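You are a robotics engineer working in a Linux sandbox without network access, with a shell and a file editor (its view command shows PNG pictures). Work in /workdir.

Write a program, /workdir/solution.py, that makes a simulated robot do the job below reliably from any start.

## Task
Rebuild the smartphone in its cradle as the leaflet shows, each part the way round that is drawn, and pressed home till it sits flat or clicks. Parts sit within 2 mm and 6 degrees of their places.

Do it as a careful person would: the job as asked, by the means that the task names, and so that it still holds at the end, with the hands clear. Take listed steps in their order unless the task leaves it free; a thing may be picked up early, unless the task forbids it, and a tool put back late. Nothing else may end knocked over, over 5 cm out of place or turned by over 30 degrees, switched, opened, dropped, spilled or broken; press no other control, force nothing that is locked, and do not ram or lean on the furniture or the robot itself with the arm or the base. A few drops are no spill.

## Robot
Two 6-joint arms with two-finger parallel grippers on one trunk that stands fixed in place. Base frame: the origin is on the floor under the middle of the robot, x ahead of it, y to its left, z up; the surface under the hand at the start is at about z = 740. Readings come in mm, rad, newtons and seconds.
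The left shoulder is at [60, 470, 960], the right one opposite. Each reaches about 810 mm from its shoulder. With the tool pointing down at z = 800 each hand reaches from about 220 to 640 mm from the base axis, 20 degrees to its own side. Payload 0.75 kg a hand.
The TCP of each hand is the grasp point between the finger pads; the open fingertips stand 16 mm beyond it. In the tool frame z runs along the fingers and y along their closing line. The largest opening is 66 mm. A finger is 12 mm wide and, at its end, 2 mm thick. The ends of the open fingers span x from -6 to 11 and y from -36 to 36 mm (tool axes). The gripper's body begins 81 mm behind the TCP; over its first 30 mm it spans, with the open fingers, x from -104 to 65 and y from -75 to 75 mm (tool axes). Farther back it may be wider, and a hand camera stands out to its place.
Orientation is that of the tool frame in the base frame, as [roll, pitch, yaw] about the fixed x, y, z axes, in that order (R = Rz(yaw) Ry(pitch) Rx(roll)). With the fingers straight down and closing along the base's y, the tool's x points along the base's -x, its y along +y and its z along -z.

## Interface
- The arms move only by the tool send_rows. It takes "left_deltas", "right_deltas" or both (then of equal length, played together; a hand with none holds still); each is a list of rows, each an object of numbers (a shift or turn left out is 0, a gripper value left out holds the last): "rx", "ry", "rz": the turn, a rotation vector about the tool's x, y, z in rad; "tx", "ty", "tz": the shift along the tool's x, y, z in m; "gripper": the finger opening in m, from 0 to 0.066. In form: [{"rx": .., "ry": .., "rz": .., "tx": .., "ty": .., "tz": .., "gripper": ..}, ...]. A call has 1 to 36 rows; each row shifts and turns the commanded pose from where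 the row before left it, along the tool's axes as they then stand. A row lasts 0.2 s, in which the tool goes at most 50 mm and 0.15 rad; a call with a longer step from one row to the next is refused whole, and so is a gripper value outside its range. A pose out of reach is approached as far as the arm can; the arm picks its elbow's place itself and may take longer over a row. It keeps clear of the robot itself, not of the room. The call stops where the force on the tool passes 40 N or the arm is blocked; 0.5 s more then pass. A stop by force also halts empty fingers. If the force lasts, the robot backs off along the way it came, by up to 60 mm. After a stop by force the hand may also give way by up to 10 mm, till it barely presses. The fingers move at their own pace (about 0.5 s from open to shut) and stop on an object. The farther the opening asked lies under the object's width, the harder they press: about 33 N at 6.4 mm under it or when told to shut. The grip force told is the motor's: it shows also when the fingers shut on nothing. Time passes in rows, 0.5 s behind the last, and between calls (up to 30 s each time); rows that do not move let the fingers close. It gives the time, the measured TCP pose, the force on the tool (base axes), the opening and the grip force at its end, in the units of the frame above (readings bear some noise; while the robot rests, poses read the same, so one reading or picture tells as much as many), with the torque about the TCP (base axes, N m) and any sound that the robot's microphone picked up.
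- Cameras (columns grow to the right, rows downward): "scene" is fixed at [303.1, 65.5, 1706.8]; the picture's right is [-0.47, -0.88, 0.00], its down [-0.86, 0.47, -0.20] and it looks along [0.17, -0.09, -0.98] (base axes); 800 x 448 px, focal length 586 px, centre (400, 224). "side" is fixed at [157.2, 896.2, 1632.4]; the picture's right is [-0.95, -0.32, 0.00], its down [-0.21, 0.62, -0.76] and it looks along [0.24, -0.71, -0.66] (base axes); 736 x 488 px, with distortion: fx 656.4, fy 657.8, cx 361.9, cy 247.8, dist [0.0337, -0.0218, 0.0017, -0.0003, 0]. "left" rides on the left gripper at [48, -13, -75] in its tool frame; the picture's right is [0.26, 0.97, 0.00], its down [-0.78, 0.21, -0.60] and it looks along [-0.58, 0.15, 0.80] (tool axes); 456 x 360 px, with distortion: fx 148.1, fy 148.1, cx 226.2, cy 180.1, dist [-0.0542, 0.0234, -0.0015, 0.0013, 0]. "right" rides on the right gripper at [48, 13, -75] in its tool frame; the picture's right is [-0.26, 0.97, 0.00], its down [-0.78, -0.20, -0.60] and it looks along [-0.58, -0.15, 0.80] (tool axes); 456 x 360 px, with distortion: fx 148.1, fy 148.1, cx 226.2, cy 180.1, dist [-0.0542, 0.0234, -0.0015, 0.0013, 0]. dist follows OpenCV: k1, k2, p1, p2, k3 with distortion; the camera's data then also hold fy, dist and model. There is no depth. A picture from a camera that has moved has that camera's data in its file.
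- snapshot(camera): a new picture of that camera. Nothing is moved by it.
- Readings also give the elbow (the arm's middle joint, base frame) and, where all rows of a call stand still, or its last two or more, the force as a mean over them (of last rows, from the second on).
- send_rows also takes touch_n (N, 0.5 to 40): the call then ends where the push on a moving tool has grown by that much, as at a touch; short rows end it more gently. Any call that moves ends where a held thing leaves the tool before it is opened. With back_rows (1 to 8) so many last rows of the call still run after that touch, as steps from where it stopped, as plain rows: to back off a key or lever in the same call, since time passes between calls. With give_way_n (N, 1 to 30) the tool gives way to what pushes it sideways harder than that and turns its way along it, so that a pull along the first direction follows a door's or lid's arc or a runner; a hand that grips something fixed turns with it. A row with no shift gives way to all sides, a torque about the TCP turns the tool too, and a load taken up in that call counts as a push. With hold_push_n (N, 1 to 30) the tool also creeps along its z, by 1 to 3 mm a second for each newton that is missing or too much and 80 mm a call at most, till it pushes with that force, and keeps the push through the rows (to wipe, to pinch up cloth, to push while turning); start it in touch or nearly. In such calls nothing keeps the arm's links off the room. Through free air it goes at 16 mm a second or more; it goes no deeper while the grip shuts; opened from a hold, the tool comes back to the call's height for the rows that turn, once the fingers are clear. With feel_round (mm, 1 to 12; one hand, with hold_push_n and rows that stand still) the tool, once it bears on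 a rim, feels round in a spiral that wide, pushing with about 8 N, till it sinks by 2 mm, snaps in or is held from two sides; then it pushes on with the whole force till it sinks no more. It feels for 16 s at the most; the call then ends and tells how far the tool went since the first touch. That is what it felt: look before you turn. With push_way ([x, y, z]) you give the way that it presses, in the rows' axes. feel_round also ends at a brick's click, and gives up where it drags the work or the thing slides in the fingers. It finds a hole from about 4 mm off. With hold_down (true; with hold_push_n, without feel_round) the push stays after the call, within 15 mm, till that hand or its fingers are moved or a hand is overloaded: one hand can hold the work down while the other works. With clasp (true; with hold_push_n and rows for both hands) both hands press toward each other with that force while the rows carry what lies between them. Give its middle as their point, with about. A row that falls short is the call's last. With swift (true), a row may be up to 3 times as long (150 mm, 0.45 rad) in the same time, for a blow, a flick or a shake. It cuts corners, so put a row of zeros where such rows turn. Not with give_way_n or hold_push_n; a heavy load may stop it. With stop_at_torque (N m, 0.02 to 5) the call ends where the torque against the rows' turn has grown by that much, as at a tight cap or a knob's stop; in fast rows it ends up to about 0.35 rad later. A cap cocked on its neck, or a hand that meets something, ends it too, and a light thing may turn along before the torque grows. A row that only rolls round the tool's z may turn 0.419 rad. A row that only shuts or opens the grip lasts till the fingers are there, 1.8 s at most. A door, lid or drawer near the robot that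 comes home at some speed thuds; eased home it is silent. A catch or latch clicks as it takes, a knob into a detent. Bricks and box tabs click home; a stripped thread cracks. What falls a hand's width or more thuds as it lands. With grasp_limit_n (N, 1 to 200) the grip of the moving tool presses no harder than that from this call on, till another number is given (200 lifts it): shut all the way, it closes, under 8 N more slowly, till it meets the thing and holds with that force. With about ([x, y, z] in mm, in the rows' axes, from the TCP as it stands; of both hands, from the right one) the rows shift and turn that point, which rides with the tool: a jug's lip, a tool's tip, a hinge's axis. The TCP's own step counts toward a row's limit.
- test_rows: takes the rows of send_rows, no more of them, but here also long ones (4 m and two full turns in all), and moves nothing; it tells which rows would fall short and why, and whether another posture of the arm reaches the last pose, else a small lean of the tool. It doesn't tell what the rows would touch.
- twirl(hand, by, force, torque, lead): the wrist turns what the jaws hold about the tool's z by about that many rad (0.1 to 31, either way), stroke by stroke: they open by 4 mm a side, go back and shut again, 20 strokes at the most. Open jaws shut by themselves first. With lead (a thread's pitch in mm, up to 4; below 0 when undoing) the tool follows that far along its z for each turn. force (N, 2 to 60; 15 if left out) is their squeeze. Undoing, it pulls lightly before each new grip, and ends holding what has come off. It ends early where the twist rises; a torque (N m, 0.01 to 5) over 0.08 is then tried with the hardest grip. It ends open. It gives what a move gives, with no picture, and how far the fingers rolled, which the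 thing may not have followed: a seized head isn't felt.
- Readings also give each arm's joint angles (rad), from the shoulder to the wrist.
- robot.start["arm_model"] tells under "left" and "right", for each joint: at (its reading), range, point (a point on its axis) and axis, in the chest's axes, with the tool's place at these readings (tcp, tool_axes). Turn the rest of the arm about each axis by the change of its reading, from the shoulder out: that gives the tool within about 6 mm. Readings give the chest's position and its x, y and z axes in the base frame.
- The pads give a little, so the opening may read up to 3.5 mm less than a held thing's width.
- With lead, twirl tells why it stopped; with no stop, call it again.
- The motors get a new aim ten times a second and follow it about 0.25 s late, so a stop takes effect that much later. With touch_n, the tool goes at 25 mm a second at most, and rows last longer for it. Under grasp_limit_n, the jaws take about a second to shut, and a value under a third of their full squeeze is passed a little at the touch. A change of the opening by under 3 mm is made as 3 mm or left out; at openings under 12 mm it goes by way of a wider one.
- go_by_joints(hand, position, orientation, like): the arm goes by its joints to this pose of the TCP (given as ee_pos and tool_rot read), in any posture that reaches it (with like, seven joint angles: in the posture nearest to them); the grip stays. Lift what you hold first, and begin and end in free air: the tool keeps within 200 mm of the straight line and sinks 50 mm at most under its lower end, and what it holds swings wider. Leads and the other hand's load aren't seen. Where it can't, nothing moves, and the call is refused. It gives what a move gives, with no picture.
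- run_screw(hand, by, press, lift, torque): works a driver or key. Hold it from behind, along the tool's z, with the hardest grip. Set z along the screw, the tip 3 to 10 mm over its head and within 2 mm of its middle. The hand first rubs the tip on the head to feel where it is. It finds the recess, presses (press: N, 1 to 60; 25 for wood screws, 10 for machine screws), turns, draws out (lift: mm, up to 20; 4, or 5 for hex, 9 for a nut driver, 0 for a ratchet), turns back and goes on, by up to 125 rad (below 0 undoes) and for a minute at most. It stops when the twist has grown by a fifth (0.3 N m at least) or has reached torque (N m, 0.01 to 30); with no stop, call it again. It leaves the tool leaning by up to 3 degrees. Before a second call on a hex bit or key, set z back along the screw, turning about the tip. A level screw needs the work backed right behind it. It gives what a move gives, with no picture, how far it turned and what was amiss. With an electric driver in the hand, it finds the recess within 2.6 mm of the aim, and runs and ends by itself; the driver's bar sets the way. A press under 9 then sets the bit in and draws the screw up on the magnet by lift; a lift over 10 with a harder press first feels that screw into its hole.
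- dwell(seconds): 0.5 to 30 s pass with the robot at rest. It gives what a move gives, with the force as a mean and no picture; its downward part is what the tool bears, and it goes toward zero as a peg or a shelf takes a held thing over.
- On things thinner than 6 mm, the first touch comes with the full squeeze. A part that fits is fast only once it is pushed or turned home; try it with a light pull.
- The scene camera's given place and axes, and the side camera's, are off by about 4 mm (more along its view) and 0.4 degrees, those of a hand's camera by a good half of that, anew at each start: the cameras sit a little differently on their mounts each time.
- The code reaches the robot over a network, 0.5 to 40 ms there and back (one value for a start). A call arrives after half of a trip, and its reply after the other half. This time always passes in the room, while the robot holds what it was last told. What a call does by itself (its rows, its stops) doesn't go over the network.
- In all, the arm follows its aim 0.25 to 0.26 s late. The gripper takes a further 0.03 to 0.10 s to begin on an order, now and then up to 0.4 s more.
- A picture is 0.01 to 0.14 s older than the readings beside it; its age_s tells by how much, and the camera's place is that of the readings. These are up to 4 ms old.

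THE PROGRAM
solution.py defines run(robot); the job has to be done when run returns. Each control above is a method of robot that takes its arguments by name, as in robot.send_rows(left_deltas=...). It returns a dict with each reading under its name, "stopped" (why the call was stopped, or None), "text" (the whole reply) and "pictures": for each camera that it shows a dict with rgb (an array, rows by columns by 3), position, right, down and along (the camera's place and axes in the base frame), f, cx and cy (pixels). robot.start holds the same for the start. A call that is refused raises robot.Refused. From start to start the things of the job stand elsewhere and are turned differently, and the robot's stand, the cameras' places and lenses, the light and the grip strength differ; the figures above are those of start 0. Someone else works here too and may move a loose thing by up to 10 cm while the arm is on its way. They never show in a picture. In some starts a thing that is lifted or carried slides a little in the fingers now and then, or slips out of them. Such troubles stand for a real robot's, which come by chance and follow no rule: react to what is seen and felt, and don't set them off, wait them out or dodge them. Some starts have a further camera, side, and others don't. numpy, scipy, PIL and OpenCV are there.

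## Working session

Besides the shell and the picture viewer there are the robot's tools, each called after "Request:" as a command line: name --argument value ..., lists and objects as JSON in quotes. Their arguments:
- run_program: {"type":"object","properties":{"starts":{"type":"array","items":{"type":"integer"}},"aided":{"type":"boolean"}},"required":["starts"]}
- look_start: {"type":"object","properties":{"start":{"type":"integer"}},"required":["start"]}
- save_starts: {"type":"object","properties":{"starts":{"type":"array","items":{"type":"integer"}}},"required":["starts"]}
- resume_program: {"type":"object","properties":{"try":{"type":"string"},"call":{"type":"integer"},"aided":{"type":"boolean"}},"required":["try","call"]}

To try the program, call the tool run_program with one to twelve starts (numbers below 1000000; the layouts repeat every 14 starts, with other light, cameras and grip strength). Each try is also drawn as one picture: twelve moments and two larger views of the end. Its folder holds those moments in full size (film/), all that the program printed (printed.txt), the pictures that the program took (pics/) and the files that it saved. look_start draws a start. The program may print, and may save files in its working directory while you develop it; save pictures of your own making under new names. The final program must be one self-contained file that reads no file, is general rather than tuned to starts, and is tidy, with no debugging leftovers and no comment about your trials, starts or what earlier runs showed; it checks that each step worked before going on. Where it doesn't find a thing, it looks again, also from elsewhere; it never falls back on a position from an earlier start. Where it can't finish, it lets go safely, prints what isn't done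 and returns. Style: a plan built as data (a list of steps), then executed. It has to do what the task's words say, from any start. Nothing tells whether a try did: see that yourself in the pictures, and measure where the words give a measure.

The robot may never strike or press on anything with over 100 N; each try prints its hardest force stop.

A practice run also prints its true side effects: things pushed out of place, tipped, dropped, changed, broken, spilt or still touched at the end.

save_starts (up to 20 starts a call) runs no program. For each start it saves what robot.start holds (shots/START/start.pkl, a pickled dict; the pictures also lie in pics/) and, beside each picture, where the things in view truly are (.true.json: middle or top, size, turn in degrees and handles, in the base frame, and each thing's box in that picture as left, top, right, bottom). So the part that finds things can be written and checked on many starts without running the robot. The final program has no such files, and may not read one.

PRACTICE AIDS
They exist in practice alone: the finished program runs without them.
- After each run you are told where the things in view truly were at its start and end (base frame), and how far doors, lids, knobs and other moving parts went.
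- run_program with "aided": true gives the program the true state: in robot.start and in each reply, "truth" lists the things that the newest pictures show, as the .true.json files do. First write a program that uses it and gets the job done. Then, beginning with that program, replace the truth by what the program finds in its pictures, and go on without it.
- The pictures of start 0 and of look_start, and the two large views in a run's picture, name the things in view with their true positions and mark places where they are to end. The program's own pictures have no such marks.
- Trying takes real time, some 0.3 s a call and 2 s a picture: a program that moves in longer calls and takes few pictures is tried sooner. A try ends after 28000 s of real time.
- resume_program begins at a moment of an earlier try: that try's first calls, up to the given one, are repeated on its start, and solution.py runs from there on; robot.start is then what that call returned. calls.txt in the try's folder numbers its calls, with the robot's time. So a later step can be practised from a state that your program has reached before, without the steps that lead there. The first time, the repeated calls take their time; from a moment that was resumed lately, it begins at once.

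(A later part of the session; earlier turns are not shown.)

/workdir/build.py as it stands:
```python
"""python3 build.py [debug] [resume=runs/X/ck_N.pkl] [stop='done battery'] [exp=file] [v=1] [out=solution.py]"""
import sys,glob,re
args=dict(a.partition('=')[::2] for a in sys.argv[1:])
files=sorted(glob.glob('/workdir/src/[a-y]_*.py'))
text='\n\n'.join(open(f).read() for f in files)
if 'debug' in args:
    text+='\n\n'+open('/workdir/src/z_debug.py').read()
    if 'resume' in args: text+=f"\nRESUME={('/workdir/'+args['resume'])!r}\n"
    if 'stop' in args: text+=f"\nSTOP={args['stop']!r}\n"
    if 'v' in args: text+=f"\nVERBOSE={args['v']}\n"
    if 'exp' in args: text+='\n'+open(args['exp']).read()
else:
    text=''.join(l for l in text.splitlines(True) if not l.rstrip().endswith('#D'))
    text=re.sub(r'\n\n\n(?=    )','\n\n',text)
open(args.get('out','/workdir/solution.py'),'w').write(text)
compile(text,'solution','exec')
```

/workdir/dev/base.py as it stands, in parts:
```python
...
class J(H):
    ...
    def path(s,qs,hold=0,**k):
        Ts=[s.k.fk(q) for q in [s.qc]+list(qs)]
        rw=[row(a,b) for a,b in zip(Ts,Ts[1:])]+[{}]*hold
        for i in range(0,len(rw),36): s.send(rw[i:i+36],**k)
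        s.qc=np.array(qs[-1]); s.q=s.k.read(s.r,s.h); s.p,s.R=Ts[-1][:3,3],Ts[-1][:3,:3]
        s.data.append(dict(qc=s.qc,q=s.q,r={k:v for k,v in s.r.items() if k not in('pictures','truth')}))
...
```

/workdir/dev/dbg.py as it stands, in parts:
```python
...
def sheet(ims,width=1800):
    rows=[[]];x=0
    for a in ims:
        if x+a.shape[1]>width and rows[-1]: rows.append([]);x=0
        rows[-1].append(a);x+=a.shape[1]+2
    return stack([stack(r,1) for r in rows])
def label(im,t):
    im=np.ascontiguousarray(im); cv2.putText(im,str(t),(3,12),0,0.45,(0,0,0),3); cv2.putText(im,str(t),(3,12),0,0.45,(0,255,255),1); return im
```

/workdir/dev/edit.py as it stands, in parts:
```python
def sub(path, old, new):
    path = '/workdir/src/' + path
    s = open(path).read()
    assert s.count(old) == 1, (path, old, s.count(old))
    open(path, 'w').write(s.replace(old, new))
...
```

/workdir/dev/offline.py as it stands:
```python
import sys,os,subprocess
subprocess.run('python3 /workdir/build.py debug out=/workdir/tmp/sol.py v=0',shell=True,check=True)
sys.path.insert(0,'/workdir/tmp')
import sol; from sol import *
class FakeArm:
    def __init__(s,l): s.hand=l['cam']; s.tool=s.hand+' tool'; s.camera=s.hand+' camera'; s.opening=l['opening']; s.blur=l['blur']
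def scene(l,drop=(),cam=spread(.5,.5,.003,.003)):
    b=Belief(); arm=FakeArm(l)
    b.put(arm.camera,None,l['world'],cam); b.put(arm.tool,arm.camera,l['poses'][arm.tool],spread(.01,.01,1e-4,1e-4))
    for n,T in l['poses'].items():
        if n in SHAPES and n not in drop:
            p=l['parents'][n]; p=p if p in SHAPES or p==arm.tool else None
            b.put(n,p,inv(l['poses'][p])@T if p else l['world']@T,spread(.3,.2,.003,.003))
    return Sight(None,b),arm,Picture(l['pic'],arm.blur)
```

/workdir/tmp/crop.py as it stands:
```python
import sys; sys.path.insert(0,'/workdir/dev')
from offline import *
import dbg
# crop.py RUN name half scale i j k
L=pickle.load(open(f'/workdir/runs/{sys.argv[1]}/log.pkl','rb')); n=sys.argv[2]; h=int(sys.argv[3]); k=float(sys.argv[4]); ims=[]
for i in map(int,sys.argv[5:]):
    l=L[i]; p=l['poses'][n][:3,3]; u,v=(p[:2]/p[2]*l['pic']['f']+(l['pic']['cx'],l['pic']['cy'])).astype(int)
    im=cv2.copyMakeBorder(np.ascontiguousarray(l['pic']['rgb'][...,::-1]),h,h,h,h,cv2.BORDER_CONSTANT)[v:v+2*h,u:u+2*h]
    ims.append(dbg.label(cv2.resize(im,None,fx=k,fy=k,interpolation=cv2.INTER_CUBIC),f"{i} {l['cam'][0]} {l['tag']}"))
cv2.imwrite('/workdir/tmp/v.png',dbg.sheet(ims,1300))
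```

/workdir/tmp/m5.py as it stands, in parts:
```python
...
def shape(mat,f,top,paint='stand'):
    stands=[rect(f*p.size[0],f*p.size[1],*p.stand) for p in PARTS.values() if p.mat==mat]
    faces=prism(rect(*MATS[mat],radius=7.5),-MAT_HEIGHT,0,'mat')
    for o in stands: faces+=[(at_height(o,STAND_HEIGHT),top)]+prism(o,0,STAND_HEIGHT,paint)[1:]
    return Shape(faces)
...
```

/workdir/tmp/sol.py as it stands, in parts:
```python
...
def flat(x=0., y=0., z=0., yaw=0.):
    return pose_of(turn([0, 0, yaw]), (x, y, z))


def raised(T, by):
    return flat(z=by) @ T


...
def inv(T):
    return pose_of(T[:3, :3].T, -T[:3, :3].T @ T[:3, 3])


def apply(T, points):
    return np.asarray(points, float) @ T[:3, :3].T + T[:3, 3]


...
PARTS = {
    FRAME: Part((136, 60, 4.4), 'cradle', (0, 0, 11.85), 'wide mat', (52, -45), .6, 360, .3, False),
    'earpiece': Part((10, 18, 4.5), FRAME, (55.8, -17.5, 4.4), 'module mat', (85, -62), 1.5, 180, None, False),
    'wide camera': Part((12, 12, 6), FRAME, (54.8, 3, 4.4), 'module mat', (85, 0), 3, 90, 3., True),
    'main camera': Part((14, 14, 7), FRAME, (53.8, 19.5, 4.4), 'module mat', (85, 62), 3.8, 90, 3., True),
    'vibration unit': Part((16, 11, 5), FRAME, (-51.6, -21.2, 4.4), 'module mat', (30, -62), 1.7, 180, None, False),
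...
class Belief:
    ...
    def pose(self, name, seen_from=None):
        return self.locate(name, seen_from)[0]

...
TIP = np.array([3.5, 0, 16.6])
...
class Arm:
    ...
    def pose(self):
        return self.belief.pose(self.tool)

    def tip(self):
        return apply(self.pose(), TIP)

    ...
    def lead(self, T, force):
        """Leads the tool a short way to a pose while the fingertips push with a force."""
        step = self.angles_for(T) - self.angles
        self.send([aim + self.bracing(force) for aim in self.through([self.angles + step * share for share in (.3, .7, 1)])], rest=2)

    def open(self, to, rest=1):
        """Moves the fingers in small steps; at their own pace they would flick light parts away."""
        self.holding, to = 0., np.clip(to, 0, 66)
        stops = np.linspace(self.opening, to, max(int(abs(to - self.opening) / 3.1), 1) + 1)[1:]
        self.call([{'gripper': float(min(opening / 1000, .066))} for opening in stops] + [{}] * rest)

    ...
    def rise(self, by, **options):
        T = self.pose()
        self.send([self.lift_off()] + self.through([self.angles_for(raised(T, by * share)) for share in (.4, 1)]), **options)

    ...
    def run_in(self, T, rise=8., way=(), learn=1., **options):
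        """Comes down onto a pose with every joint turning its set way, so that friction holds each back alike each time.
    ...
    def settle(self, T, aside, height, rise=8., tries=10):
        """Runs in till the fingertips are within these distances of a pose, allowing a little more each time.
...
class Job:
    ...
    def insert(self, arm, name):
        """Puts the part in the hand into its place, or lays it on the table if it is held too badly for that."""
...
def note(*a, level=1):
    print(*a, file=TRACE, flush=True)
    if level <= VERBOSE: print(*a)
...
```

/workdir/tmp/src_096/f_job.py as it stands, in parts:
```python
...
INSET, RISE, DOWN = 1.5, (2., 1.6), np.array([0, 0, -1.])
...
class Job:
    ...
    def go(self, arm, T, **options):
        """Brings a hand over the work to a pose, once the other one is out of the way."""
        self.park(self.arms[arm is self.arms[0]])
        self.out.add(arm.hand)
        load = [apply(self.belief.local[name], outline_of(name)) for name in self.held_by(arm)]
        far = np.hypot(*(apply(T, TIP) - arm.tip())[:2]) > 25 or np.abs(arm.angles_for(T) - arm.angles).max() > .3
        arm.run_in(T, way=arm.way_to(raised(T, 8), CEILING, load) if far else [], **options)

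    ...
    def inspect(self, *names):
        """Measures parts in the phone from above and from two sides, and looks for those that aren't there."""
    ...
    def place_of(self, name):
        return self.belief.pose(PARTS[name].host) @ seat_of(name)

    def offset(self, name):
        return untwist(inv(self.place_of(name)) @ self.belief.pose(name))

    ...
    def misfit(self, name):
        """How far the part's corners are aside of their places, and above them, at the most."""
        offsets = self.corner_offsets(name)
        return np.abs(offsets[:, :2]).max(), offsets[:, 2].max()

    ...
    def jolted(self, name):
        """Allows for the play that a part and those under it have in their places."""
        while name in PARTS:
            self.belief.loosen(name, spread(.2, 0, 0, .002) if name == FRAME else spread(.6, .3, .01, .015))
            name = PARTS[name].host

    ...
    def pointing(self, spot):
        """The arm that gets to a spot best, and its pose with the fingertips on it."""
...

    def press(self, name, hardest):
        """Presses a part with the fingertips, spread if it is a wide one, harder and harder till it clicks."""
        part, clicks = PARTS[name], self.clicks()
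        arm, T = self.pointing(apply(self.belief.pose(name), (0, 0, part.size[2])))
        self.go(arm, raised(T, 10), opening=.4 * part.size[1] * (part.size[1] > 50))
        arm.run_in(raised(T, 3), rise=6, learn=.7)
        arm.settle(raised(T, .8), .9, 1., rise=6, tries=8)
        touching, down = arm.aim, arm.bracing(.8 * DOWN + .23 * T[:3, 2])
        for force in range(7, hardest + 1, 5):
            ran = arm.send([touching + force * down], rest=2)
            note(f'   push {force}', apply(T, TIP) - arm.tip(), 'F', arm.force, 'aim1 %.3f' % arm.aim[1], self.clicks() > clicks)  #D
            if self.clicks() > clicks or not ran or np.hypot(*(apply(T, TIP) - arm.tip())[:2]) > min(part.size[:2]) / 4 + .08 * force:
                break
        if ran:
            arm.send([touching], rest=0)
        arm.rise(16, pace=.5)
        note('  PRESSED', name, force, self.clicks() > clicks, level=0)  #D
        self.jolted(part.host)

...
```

View /workdir/tmp/v.png

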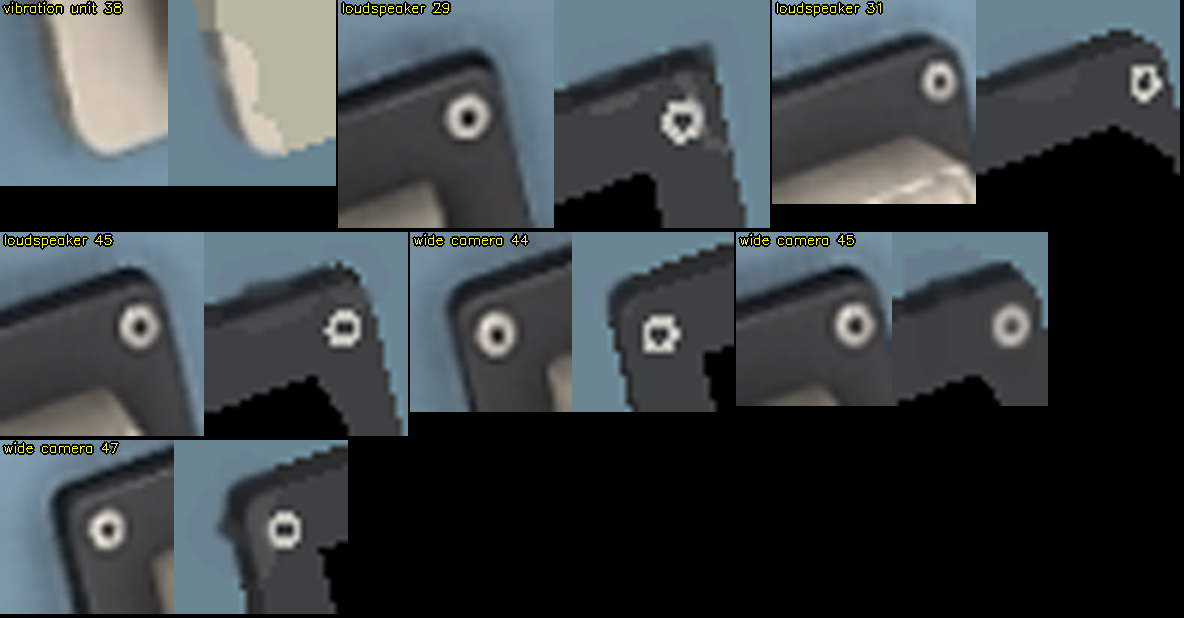

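```bash
cd /workdir; sed -i 's/^    im=cv2.copyMakeBorder/    if not (0<u<456 and 0<v<360 and p[2]>0): continue\n    im=cv2.copyMakeBorder/' tmp/crop.py; python3 tmp/crop.py 097_start126 earpiece 26 3.5 93 96 105 108 112 115 123 127 131 134 137 140 143 158 161 166 167 170 173 176 177
```

```text
(no output)
```

View /workdir/tmp/v.png

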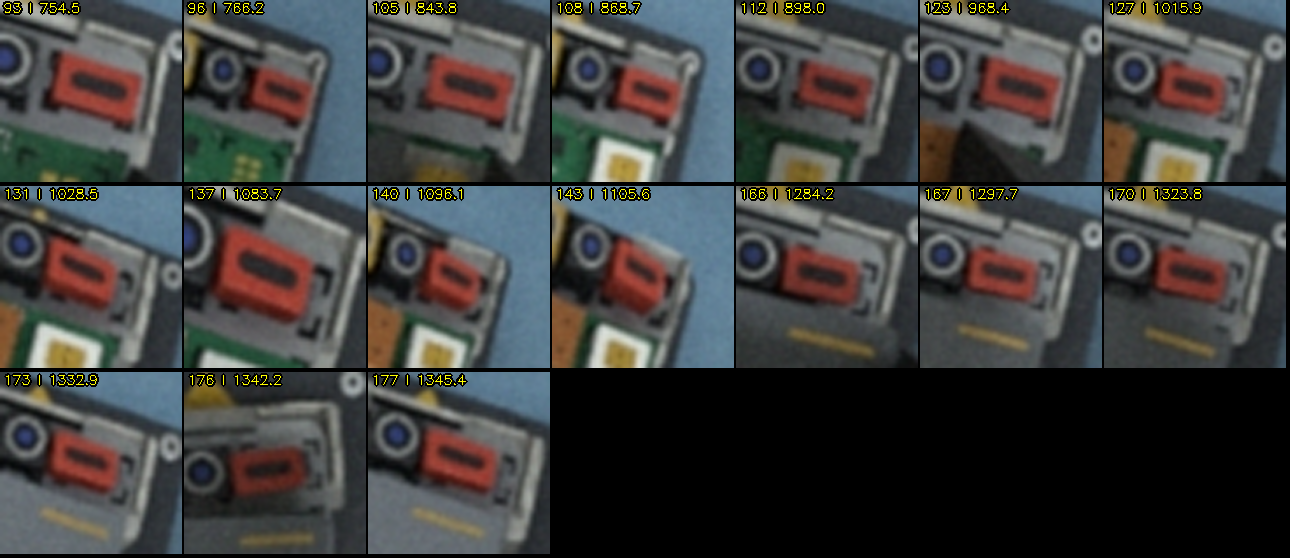

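```bash
cd /workdir; sed -n 1054,1125p runs/097_start126/trace.txt | grep -vE "see |OFFSET" | cut -c1-150 | sed 's/ sag .*//' | tail -48; cat dev/offline.py | head -40
```

```text
   run t=965.6 miss [ 2.9  -1.7   3.86] [  4.49 -12.04  -5.54] F [-5.5  5.8  2. ]
  picture 122 t=965.6
   run t=968.4 miss [-0.85  1.    0.89] [-0.43 -2.37 -3.8 ] F [-7.4  8.   2.4]
  picture 123 t=968.4
   run t=971.0 miss [ 0.51 -0.59 -0.24] [2.99 0.4  0.15] F [-7.9  9.   2.1]
   run t=972.7 miss [ 0.93 -0.52  0.64] [ 1.75 -0.06 -2.83] F [-8.5 10.3  2.6]
     hover 0 lift 0.2 x -0.94 y 0.49 z [-0.66 -0.66 -0.62 -0.62] False
   run t=974.5 miss [-0.5  -1.11  0.31] [1.67 0.23 0.03] F [-9.3  8.9  2.2]
     hover 1 lift 0.2 x 0.5 y 1.11 z [-0.32 -0.33 -0.29 -0.28] False
   run t=976.2 miss [0.1  0.46 1.06] [ 1.77 -3.69 -1.05] F [-8.1  9.2  1.8]
     hover 2 lift 0.2 x -0.11 y -0.47 z [-1.09 -1.03 -0.99 -1.05] False
   run t=977.9 miss [ 1.33 -0.33  0.18] [ 1.09 -2.93 -0.51] F [-8.9  8.8  2.4]
     hover 3 lift 0.2 x -1.34 y 0.31 z [-0.21 -0.15 -0.13 -0.18] False
   run t=979.7 miss [ 1.1  -0.44  0.47] [-3.92  1.01  1.19] F [-8.   8.5  1.8]
     hover 4 lift 0.2 x -1.1 y 0.46 z [-0.42 -0.44 -0.54 -0.52] False
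   run t=981.4 miss [ 1.7   0.86 -0.93] [ 5.46 -3.87 -2.83] F [-9.4  9.2  2.4]
     hover 5 lift 0.2 x -1.71 y -0.92 z [0.84 0.91 1.04 0.98] False
   run t=983.2 miss [0.45 0.9  2.02] [-2.94 -3.68  0.53] F [-9.7  8.2  2.4]
     hover 6 lift 0.2 x -0.46 y -0.88 z [-2.   -1.93 -2.   -2.07] False
   run t=984.9 miss [0.06 0.06 0.98] [-2.03 -0.77  3.12] F [-8.9  8.7  2.5]
     hover 7 lift 0.2 x -0.06 y -0.03 z [-0.96 -0.94 -0.99 -1.01] False
  HOVER chip shield 7 lift 0.2 [-0.06 -0.03  2.22] [ 2.  1. -3.]
   room 10
   run t=990.4 miss [-1.57 -1.   -2.02] [ 3.17  3.29 -2.11] F [-6.8  6.9  1.4]
  picture 124 t=990.4
   run t=993.6 miss [-0.02  1.7  -1.05] [0.14 2.44 2.35] F [-6.8  8.8  1.2]
  picture 125 t=993.6
   run t=996.6 miss [-0.54 -1.54 -1.59] [13.06 -3.58 -3.63] F [-4.8  4.7  2.5]
  picture 126 t=996.6
  INSPECT chip shield 3 [ -0.01  -0.3    0.82  -8.11 -37.2   -7.39] misfit [0.36 1.25]
CK 574 placed chip shield t=997 truth [572.0, 57.0, 767.0] yaw -90.0 tilt 0 [766.0, 769.0]
   run t=999.9 miss [ 0.63 -0.87  3.87] [-3.97 -6.65  5.6 ] F [-9.6  9.4  2. ]
   run t=1001.8 miss [1.34 0.05 0.13] [-3.32 -0.06 -3.21] F [-10.1   8.4   1.9]
   run t=1003.6 miss [-0.18  0.96 -0.29] [-0.43 -0.13 -4.78] F [-8.8  6.9  2.6]
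   run t=1005.3 miss [ 0.2   1.05 -1.4 ] [ 0.71 -1.48 -2.99] F [-7.6  7.2  2.9]
   run t=1007.1 miss [-0.19  1.2   0.86] [-0.36  1.12  3.04] F [-7.6  7.3  3.2]
   run t=1008.8 miss [ 0.53 -0.95 -0.36] [ 0.1  -3.51 -2.88] F [-9.   8.8  2.4]
   push 7 [ 0.93 -1.62  0.94] F [-2.6  3.7  9.2] aim1 1.057 False
NEWS 1011.1 ['heard: snap']
   push 12 [ 1.13 -1.78  2.11] F [ 3.3 -1.8 13.1] aim1 1.073 True
  PRESSED chip shield 12 True
   run t=1015.9 miss [-0.35 -0.98 -1.97] [ 2.61 -0.38  4.85] F [-6.   5.9  1.6]
  picture 127 t=1015.9
   run t=1019.2 miss [-0.93  1.92 -0.23] [ 0.72  3.55 -7.32] F [-5.2  8.4  1.5]
  picture 128 t=1019.2
import sys,os,subprocess
subprocess.run('python3 /workdir/build.py debug out=/workdir/tmp/sol.py v=0',shell=True,check=True)
sys.path.insert(0,'/workdir/tmp')
import sol; from sol import *
class FakeArm:
    def __init__(s,l): s.hand=l['cam']; s.tool=s.hand+' tool'; s.camera=s.hand+' camera'; s.opening=l['opening']; s.blur=l['blur']
def scene(l,drop=(),cam=spread(.5,.5,.003,.003)):
    b=Belief(); arm=FakeArm(l)
    b.put(arm.camera,None,l['world'],cam); b.put(arm.tool,arm.camera,l['poses'][arm.tool],spread(.01,.01,1e-4,1e-4))
    for n,T in l['poses'].items():
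        if n in SHAPES and n not in drop:
            p=l['parents'][n]; p=p if p in SHAPES or p==arm.tool else None
            b.put(n,p,inv(l['poses'][p])@T if p else l['world']@T,spread(.3,.2,.003,.003))
    return Sight(None,b),arm,Picture(l['pic'],arm.blur)
```

```bash
cd /workdir; python3 tmp/crop.py 097_start126 earpiece 26 3.5 122 123 124 125 126 127; cp tmp/v.png tmp/v1.png; python3 - <<'EOF'
import sys; sys.path.insert(0,'/workdir/dev')
from offline import *
import dbg
L=pickle.load(open('/workdir/runs/097_start125/log.pkl','rb')); ims=[]
for i,l in enumerate(L):
    if i<41: continue
    p=apply(inv(l['world']),[594,66,769]); u,v=(p[:2]/p[2]*l['pic']['f']+(l['pic']['cx'],l['pic']['cy'])).astype(int); h=26
    if not (0<u<456 and 0<v<360 and p[2]>0): continue
    im=cv2.copyMakeBorder(np.ascontiguousarray(l['pic']['rgb'][...,::-1]),h,h,h,h,cv2.BORDER_CONSTANT)[v:v+2*h,u:u+2*h]
    ims.append(dbg.label(cv2.resize(im,None,fx=3.5,fy=3.5,interpolation=cv2.INTER_CUBIC),f"{i} {l['cam'][0]} d{int(np.linalg.norm(p))}"))
a=cv2.imread('/workdir/tmp/v1.png'); b=dbg.sheet(ims[:21],1300)
w=max(a.shape[1],b.shape[1]); cv2.imwrite('/workdir/tmp/v.png',np.vstack([np.pad(x,((0,0),(0,w-x.shape[1]),(0,0))) for x in (a,b)]))
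EOF
```

```text
(no output)
```

View /workdir/tmp/v.png

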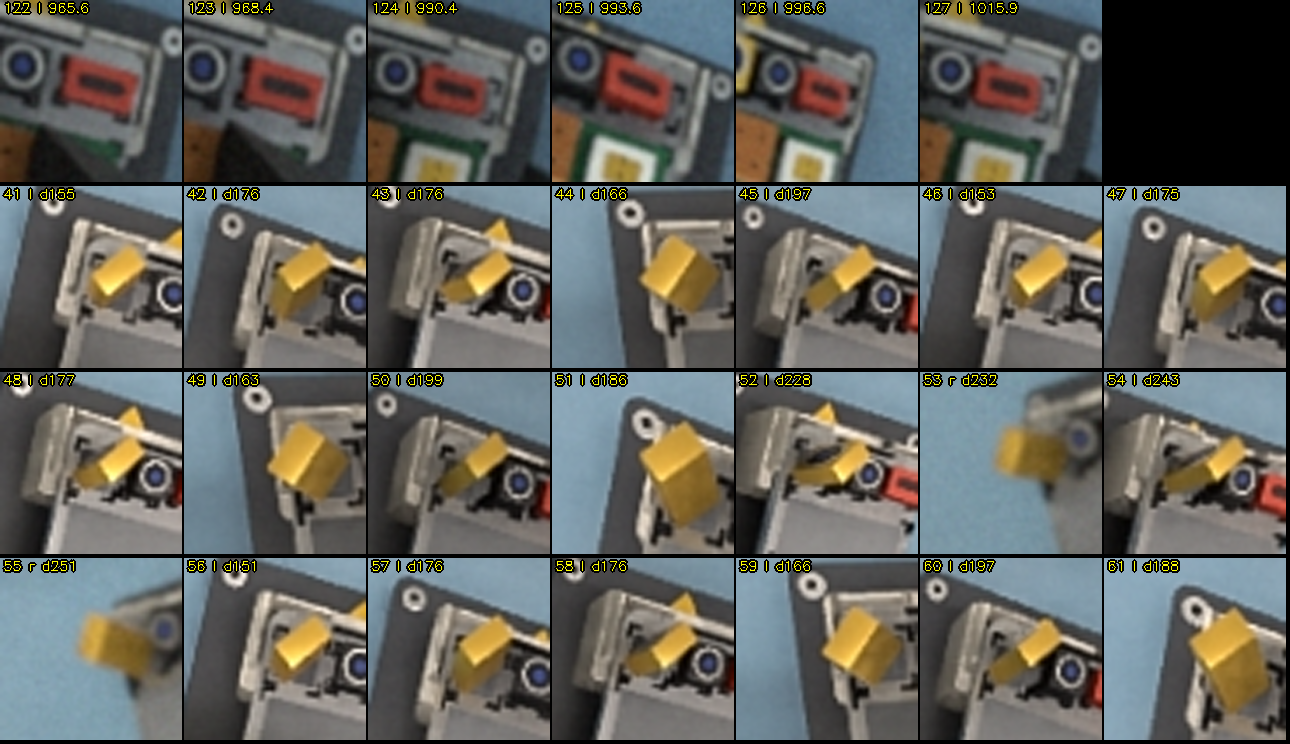

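```bash
cd /workdir; grep -n "picture 56" -A34 runs/097_start125/trace.txt | grep -v rough | cut -c1-130 | head -26; grep -n "picture 56" -A34 runs/097_start125/trace.txt | grep rough | head -6
```

```text
787:  picture 56 t=425.1
788-   see l cradle          like 0.94 sup 0.79 shift [0.02 0.03 0.1 ] [ 0.  1. -1.] chi 0.5 blur 0.55
789-   see l screen frame    like 0.95 sup 0.77 shift [ 0.01 -0.01  0.01] [-0. -0.  0.] chi 0.2 blur 0.55
802-   candidate main camera [601.7   61.91 769.26] -59.0 False 0.56 0.47 1.07 view 0.74 0.74
803-   candidate main camera [595.68  58.33 769.26] -59.0 False 0.46 0.46 0.62 view 0.71 0.71
804-   candidate main camera [598.64  62.13 769.28] 1.0 False 0.34 0.37 0.67 view 0.75 0.75
805-   candidate main camera [598.73  55.13 769.28] 1.0 False 0.31 0.34 0.57 view 0.75 0.75
806-   candidate main camera [593.79  60.98 769.29] 76.0 False 0.32 0.32 0.28 view 0.79 0.79
807-   candidate main camera [600.57  59.26 769.29] 76.0 False 0.20 0.22 0.17 view 0.80 0.80
808-   candidate main camera [601.7   61.91 769.26] -14.0 False 0.56 0.47 1.07 view 0.74 0.74
809-   candidate main camera [595.68  58.33 769.26] -14.0 False 0.46 0.46 0.62 view 0.71 0.71
810-   candidate main camera [598.64  62.13 769.28] 46.0 False 0.34 0.37 0.67 view 0.75 0.75
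811-   candidate main camera [598.73  55.13 769.28] 46.0 False 0.32 0.34 0.59 view 0.75 0.75
812-   candidate main camera [593.79  60.98 769.29] 121.0 False 0.32 0.32 0.28 view 0.79 0.79
813-   candidate main camera [600.57  59.26 769.29] 121.0 False 0.20 0.22 0.16 view 0.80 0.80
814-   candidate main camera [601.7   61.91 769.26] 121.0 False 0.56 0.47 1.07 view 0.74 0.74
815-   candidate main camera [595.68  58.33 769.26] 121.0 False 0.46 0.46 0.62 view 0.71 0.71
816-   candidate main camera [598.64  62.13 769.28] -179.0 False 0.34 0.37 0.67 view 0.75 0.75
817-   candidate main camera [598.73  55.13 769.28] -179.0 False 0.31 0.34 0.57 view 0.75 0.75
818-   candidate main camera [594.15  66.61 769.29] -179.0 False 0.53 0.40 0.92 view 0.82 0.82
819-   candidate main camera [594.24  59.61 769.29] -179.0 False 0.52 0.39 0.87 view 0.80 0.80
820-   candidate main camera [601.7   61.91 769.26] 139.0 False 0.56 0.47 1.07 view 0.74 0.74
821-   candidate main camera [595.68  58.33 769.26] 139.0 False 0.46 0.46 0.62 view 0.71 0.71
790-     rough 0.642 [603.35  59.12] -59.0
791-     rough 0.274 [603.35  57.51] 1.0
792-     rough 0.152 [601.74  59.12] 76.0
793-     rough 0.642 [603.35  59.12] -59.0
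794-     rough 0.274 [603.35  57.51] 1.0
795-     rough 0.152 [601.74  59.12] 76.0
```

```bash
cd /workdir; sed -n 1,257p src/c_match.py | grep -vE "^\s*$" | sed -n 75,215p
```

```text
class Template:
    """The models as the camera should see them, kept for a band of pixels along the edges of the moving ones."""
    def __init__(self, picture, moving, still, step):
        self.picture, self.step, self.empty = picture, step, True
        self.pitch = pitch = step / picture.focal[0]
        corners = np.vstack([apply(T, shape.corners) for shape, T in moving])
        seen = corners[:, :2] / np.maximum(corners[:, 2:], 5)
        self.low = low = np.maximum(seen.min(0) - 6 * pitch, -picture.centre / picture.focal)
        high = np.minimum(seen.max(0) + 6 * pitch, (picture.size - picture.centre) / picture.focal)
        width, height = np.ceil((high - low) / pitch).astype(int)
        self.size = height, width
        if min(self.size) < 8:
            return
        fine, blur = (3, picture.blur) if step == 1 else (2, .8)
        face, near, drawn = raster(moving + still, *(low - pitch * (fine - 1) / (2 * fine)), pitch / fine, width * fine, height * fine)
        drawn = [(UNKNOWN if step == 1 and paint.startswith(SHADOWY) else paint, body) for paint, body in drawn]
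        paints = [UNKNOWN] + sorted({paint for paint, _ in drawn} - {UNKNOWN})
        label = np.array([paints.index(paint) for paint, _ in drawn], np.uint8)[face]
        mine = np.array([0 <= body < len(moving) for _, body in drawn])[face]
        def pooled(mask):
            return cv2.resize(mask.view(np.uint8) * 255, (width, height), interpolation=cv2.INTER_AREA) > 0
        square, reach = np.ones((3, 3), np.uint8), int(1.5 + 1.5 * blur)
        own = cv2.dilate(near * mine, square)
        edges = pooled((cv2.dilate(label, square) != cv2.erode(label, square)) & (own > 0))
        known = ~grow(pooled((label == 0) | ~mine & (own > 0) & (near > own * 1.012)), reach)
        known[[0, 1, -2, -1]] = known[:, [0, 1, -2, -1]] = False
        band = grow(edges, reach + 2) & known
        self.at, self.core, self.extent = np.nonzero(band), grow(edges, reach)[band], grow(edges, reach).sum()
        if self.core.sum() < 20:
            return
        self.empty, count = False, len(self.core)
        own, mine = (layer[fine // 2::fine, fine // 2::fine] for layer in (own, mine))
        self.label, self.palette = label[fine // 2::fine, fine // 2::fine], np.array([colour_of(p) for p in paints])  #D
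        self.inner = ~grow(~mine, reach + 1)[band]
        nearness = np.where(mine, cv2.dilate(own, square), cv2.dilate(own, np.ones((2 * reach + 5,) * 2, np.uint8)))[band]
        self.points = np.c_[low[0] + pitch * self.at[1], low[1] + pitch * self.at[0], np.ones(count)] / np.maximum(nearness, 1e-4)[:, None]
        slot = np.full(self.size, -1)
        slot[band] = np.arange(count)
        beside = (slot[self.at[0] + dy, self.at[1] + dx] for dy, dx in ((0, 1), (0, -1), (1, 0), (-1, 0)))
        self.beside = [np.where(other < 0, slot[band], other) for other in beside]
        shares, colours = [], []
        self.kept = []  #D
        for number, box in enumerate(ndimage.find_objects(label), 1):
            if box is None:
                continue
            y, x = (slice(max(b.start // fine - reach - 2, 0), min(b.stop // fine + reach + 3, n)) for b, n in zip(box, self.size))
            rows = slot[y, x]
            if rows.max() >= 0:
                patch = (label[y.start * fine:y.stop * fine, x.start * fine:x.stop * fine] == number).astype(np.float32)
                patch = smooth(cv2.resize(patch, rows.shape[::-1], interpolation=cv2.INTER_AREA), blur)
                shares.append(np.zeros((2, count), np.float32))
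                shares[-1][:, rows[rows >= 0]] = patch[rows >= 0], (smooth(patch, .9) if step == 1 else patch)[rows >= 0]
                colours.append(colour_of(paints[number]))
                self.kept.append(paints[number])  #D
        self.bright_share, self.hue_share = np.stack(shares, 2)
        self.colours = self.nominal = np.array(colours)
        self.trust = np.ones(count, np.float32)
    def painted(self, colours):
        return np.hstack([self.bright_share @ colours[:, :1], self.hue_share @ colours[:, 1:]])
    def gradients(self, values):
        east, west, south, north = (values[other] for other in self.beside)
        return (east - west) / 2, (south - north) / 2, east + west + south + north - 4 * values
    def around(self, values, sigma):
        sheet = np.zeros(self.size + values.shape[1:], np.float32)
        sheet[self.at] = values
        box = (int(2.4 * sigma) | 1,) * 2
        return (smooth(sheet, sigma) if sigma < 2 else cv2.blur(cv2.blur(sheet, box), box))[self.at]
    def explain(self, shift, freedom):
        """What is left of the picture once light and paints are fitted, with the moving bodies shifted."""
        image, self.inside = self.picture.sample(apply(shift, self.points), self.step)
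        weight = self.inside * (self.trust + .02)
        sums = self.around(np.c_[weight * image[:, 0], weight * (self.bright_share @ self.colours[:, 0])], 5) + 1e-2
        shade = sums[:, 0] / sums[:, 1]
        level = (weight @ image[:, 0] + 1) / (weight @ (self.bright_share @ self.nominal[:, 0]) + 1)
        image /= (np.clip(shade * (weight.sum() + 1e-6) / (weight @ shade + 1e-6), .3, 3) * level)[:, None]
        if freedom:
            ridge, fitted = 1.5 / freedom, []
            for share, channels in ((self.bright_share, slice(0, 1)), (self.hue_share, slice(1, 3))):
                weighted = (share * weight[:, None]).T
                fitted.append(np.linalg.solve(weighted @ share + ridge * np.eye(len(weighted)),
                                              weighted @ image[:, channels] + ridge * self.nominal[:, channels]))
            self.colours = np.hstack(fitted).astype(np.float32)
        self.image, self.model = image, self.painted(self.colours)
        return image - self.model
    def normal_equations(self, shift, anchor, freedom, scale):
        """Least squares for a further shift, counted in the axes of anchor."""
        rest = self.explain(shift, freedom)
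        gx, gy, bend = self.gradients(self.model)
        slope = (gx * gx + gy * gy).sum(1)
        use = self.core & self.inside & (slope > 12)
        bend = bend[:, 0] * use
        self.softer = float((self.trust * bend) @ rest[:, 0] / ((self.trust * bend) @ bend + 1e3))
        rest[:, 0] -= self.softer * bend
        local = self.around(np.c_[(rest * rest).sum(1), slope], .8)
        self.trust = (1 / (1 + local[:, 0] / (3 * scale ** 2 + .5 * local[:, 1]))).astype(np.float32)
        points, weight, gx, gy, rest = self.points[use], self.trust[use] / (1 + slope[use] / 2500), gx[use], gy[use], rest[use]
        flows = []
        for axis in (0, 1):
            way = np.zeros_like(points)
            way[:, axis], way[:, 2] = 1, -points[:, axis] / points[:, 2]
            way /= self.pitch * points[:, 2:]
            flows.append(np.hstack([way @ anchor[:3, :3], np.cross(points - anchor[:3, 3], way) @ anchor[:3, :3]]))
        U, V = flows
        self.last = use, weight, U, V, gx, gy, rest  #D
        xx, xy, yy = ((weight * (a * b).sum(1))[:, None] for a, b in ((gx, gx), (gx, gy), (gy, gy)))
        noise = 8 * max(weight @ (rest * rest).sum(1) / (weight.sum() + 1e-6), 30)
        return ((U.T @ (xx * U + xy * V) + V.T @ (xy * U + yy * V)) / noise,
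                -(U.T @ (weight * (gx * rest).sum(1)) + V.T @ (weight * (gy * rest).sum(1))) / noise)
    def likeness(self):
        """How well the fine structure of the picture goes with that of the model, from -1 to 1."""
        if self.empty:
            return 0.
        inside = self.inside[:, None].astype(np.float32)
        weight = self.around(inside[:, 0], 2.5)[:, None] + 1e-3
        a, b = ((layer - self.around(layer * inside, 2.5) / weight) * inside * self.core[:, None] * HUE_WEIGHTS
                for layer in (self.image, self.painted(.2 * self.nominal + .8 * self.colours)))
        return float((a * b).sum() / np.sqrt((a * a).sum() * (b * b).sum() + 1e-6))
    def support(self, marks=False):
        """The share of the model's edges that the picture shows too, in the colours they should have.
        With marks, only the edges inside the outline count, and against the model if they hardly show."""
        if self.empty:
            return 0.
        seen, drawn = (np.hstack(self.gradients(layer * HUE_WEIGHTS)[:2]) for layer in (self.image, self.painted(self.nominal)))
        power = (drawn * drawn).sum(1)
        weight = self.core * self.inside * (self.inner if marks else 1) * power / (power + 60)
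        return float(weight @ (2 * (seen * drawn).sum(1) / ((seen * seen).sum(1) + power + 1e-3) - .25 * marks) / (weight.sum() + 5))
    def in_view(self, contrast):
        """The share of the model's edges that the picture could show, with at least this contrast."""
        if self.empty:
            return 0.
        slope = self.around(np.square(np.hstack(self.gradients(self.painted(self.nominal) * HUE_WEIGHTS)[:2])).sum(1), 1.5)
        return (self.core & self.inside & (slope >= contrast ** 2)).sum() / self.extent
    def rating(self):
        return self.likeness() + self.support() + self.support(marks=True)
def align(picture, moving, still, anchor, prior, steps):
    """Shifts the moving bodies, as one, till they match the picture; all poses are in the camera's axes.
    Returns the shift in the axes of anchor, the information that the picture gives on it, and the last template."""
    stiffness, shift, information = np.linalg.inv(prior), np.eye(4), np.zeros((6, 6))
    for step in steps:
        now, further = anchor @ shift, np.eye(4)
        template = Template(picture, [(shape, now @ inv(anchor) @ T) for shape, T in moving], still, step)
```

```bash
cd /workdir; cat > tmp/ed.py <<'EOF'
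from edit import *
sub('f_job.py', '''    def press(self, name, hardest):
''', '''    def slide(self, name):
        """Lays the fingertips lightly on a part that lies a little off, and draws it over its place."""
        (_, width, height), place = PARTS[name].size, self.place_of(name)
        x, y, *_, yaw = self.offset(name)
        arm, T = self.pointing(apply(self.belief.pose(name), (0, 0, height)))
        self.go(arm, raised(T, 10), opening=.4 * width)
        arm.run_in(raised(T, 3), rise=6, learn=.7)
        arm.settle(raised(T, .8), .9, 1., rise=6, tries=8)
        arm.lead(raised(arm.pose(), -.8), 2.5 * DOWN)
        note('  SLIDE', name, arm.hand, 'by', np.array([-x, -y, -yaw]), 'at', arm.tip() - apply(T, TIP), level=0)  #D
        start = arm.pose()
        for shift in ((-x, 0), (-x, -y)) if abs(x) < abs(y) else ((0, -y), (-x, -y)):
            goal = place @ flat(*np.add(shift, (x, y))) @ inv(place @ flat(x, y, 0, yaw)) @ start
            way = apply(goal, TIP) - arm.tip()
            arm.lead(goal, 2.5 * DOWN + 1.5 * way / max(np.linalg.norm(way), 1))
            note('     went', arm.tip() - apply(start, TIP), level=0)  #D
        arm.rise(16, pace=.5)
        self.jolted(PARTS[name].host)

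    def press(self, name, hardest):
''')
EOF
PYTHONPATH=dev python3 tmp/ed.py
cat > tmp/xs.py <<'EOF'
def tell(job, name):
    for t in job.robot.truth:
        if t['name'].replace('flat ', '').startswith(name): note('TRUTH', name, t['centre'], t['yaw'], t['tilt'], t['foot_top_z'], level=-1)
def experiment(job):
    name = 'earpiece'
    for i in range(6):
        job.inspect(name); tell(job, name)
        aside, above = job.misfit(name)
        if above < 1 and aside < 1.9 - 1.6 * max(above - .5, 0): break
        job.slide(name)
EOF
python3 build.py debug resume=runs/097_start126/ck_772.pkl exp=tmp/xs.py v=0
```

```text
(no output)
```

Request:
resume_program --try "097_start126" --call 772 --aided true

```text
start 126: the program ran to its end; ended at 1535 s after 97 calls; force stops 0; side effects: none; picture: runs/098_start126/film.png
truly, at the start (base frame, mm): screen frame middle [553.0, 212.0, 756.0], turned -92.0 degrees; earpiece middle [559.0, -226.0, 755.0], turned -86.0 degrees; loudspeaker middle [496.0, -106.0, 756.0], turned -86.0 degrees; vibration unit middle [504.0, -230.0, 756.0], turned -86.0 degrees; main board middle [416.0, 217.0, 755.0], turned -92.0 degrees; flat battery pack middle [420.0, 307.0, 756.0], turned -92.0 degrees; main camera middle [551.0, -102.0, 756.0], turned -86.0 degrees; wide camera middle [555.0, -164.0, 756.0], turned -86.0 degrees; charging socket block middle [500.0, -168.0, 756.0], turned -86.0 degrees; chip shield middle [443.0, -137.0, 754.0], turned -86.0 degrees; card reader middle [447.0, -207.0, 754.0], turned -86.0 degrees; board cover middle [385.0, -131.0, 754.0], turned -86.0 degrees; speaker cover middle [391.0, -220.0, 754.0], turned -86.0 degrees; back cover middle [399.0, 62.0, 744.0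], turned 5.0 degrees; module mat middle [470.0, -170.0, 746.0], turned -86.0 degrees; wide parts mat middle [503.0, 259.0, 746.0], turned -92.0 degrees
truly, at the end (base frame, mm): screen frame middle [540.0, 46.0, 761.0], turned -90.0 degrees; earpiece middle [599.0, 24.0, 768.0], turned 80.0 degrees; loudspeaker middle [488.0, 61.0, 765.0], turned -90.0 degrees; vibration unit middle [488.0, 24.0, 765.0], turned -91.0 degrees; main board middle [571.0, 46.0, 764.0], turned -90.0 degrees; flat battery pack middle [528.0, 46.0, 765.0], turned -90.0 degrees; main camera middle [594.0, 65.0, 766.0], turned -91.0 degrees; wide camera middle [595.0, 49.0, 765.0], turned -91.0 degrees; charging socket block middle [488.0, 40.0, 765.0], turned -90.0 degrees; chip shield middle [571.0, 57.0, 766.0], turned -92.0 degrees; card reader middle [571.0, 32.0, 766.0], turned -90.0 degrees; board cover middle [571.0, 46.0, 768.0], turned -92.0 degrees; speaker cover middle [488.0, 46.0, 768.0], turned -90.0 degrees; back cover middle [399.0, 62.0, 744.0], turned 5.0 degrees; leaflet middle [777.0, 58.0, 873.0], turned -91.0 degrees; wide plug middle [355.0, -458.0, 744.0], turned -90.0 degrees
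  INSPECT earpiece 3 [ -1.32   4.17   0.95 134.37   1.26 105.44] misfit [4.83 2.19]
TRUTH earpiece [595.0, 32.0, 766.0] -85.0 9 [762.0, 770.0]
  SLIDE earpiece left by [ 1.32 -4.17 -0.11] at [ 0.08 -0.22  0.28]
     went [ 1.18  1.75 -0.44]
     went [ -8.15 -13.36  -1.4 ]
  INSPECT earpiece 3 [-1.9   3.23  0.62 51.22 18.42 58.02] misfit [3.55 1.17]
TRUTH earpiece [594.0, 31.0, 766.0] -86.0 8 [762.0, 769.0]
  SLIDE earpiece left by [ 1.9  -3.23 -0.06] at [-0.11 -0.36  0.27]
     went [ 2.78  1.7  -0.32]
     went [ -9.09 -15.04  -2.43]
  INSPECT earpiece 3 [ -1.72   2.96   0.77  20.16  21.65 132.91] misfit [3.7  1.06]
TRUTH earpiece [594.0, 31.0, 766.0] -79.0 8 [762.0, 769.0]
  SLIDE earpiece left by [ 1.72 -2.96 -0.13] at [-1.31  0.23  0.43]
     went [ 1.76  1.72 -0.42]
     went [ -6.75 -11.97  -2.  ]
  INSPECT earpiece 3 [ -3.1    3.28   0.84 142.39  21.64 380.57] misfit [6.78 2.15]
TRUTH earpiece [593.0, 31.0, 766.0] -67.0 9 [762.0, 769.0]
  SLIDE earpiece left by [ 3.1  -3.28 -0.38] at [-0.81  1.48  0.22]
     went [ 2.59  2.68 -2.21]
     went [ 4.55  1.16 -3.19]
  INSPECT earpiece 0 [0. 0. 0. 0. 0. 0.] misfit [0. 0.]
FOUND earpiece [601.61  28.08 761.67   2.74  -0.42  43.81] {'least_rating': 1.8}
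TRUTH earpiece [593.0, 26.0, 765.0] -44.0 7 [762.0, 769.0]
  SLIDE earpiece left by [ 2.02  1.84 -0.77] at [-0.23 -0.15  1.57]
     went [-3.27  1.27 -4.22]
     went [-0.9  -0.31 -0.96]
  INSPECT earpiece 0 [0. 0. 0. 0. 0. 0.] misfit [0. 0.]
FOUND earpiece [601.69  24.23 760.15  -2.49   2.03  82.33] {'least_rating': 1.8}
TRUTH earpiece [592.0, 22.0, 766.0] -7.0 23 [762.0, 770.0]
  SLIDE earpiece left by [ 1.88  5.68 -1.44] at [0.02 0.1  1.99]
     went [-37.65   5.6  112.46]
     went [-24.02  24.43 107.31]
END calls 869 pictures 20 cpu 12
```

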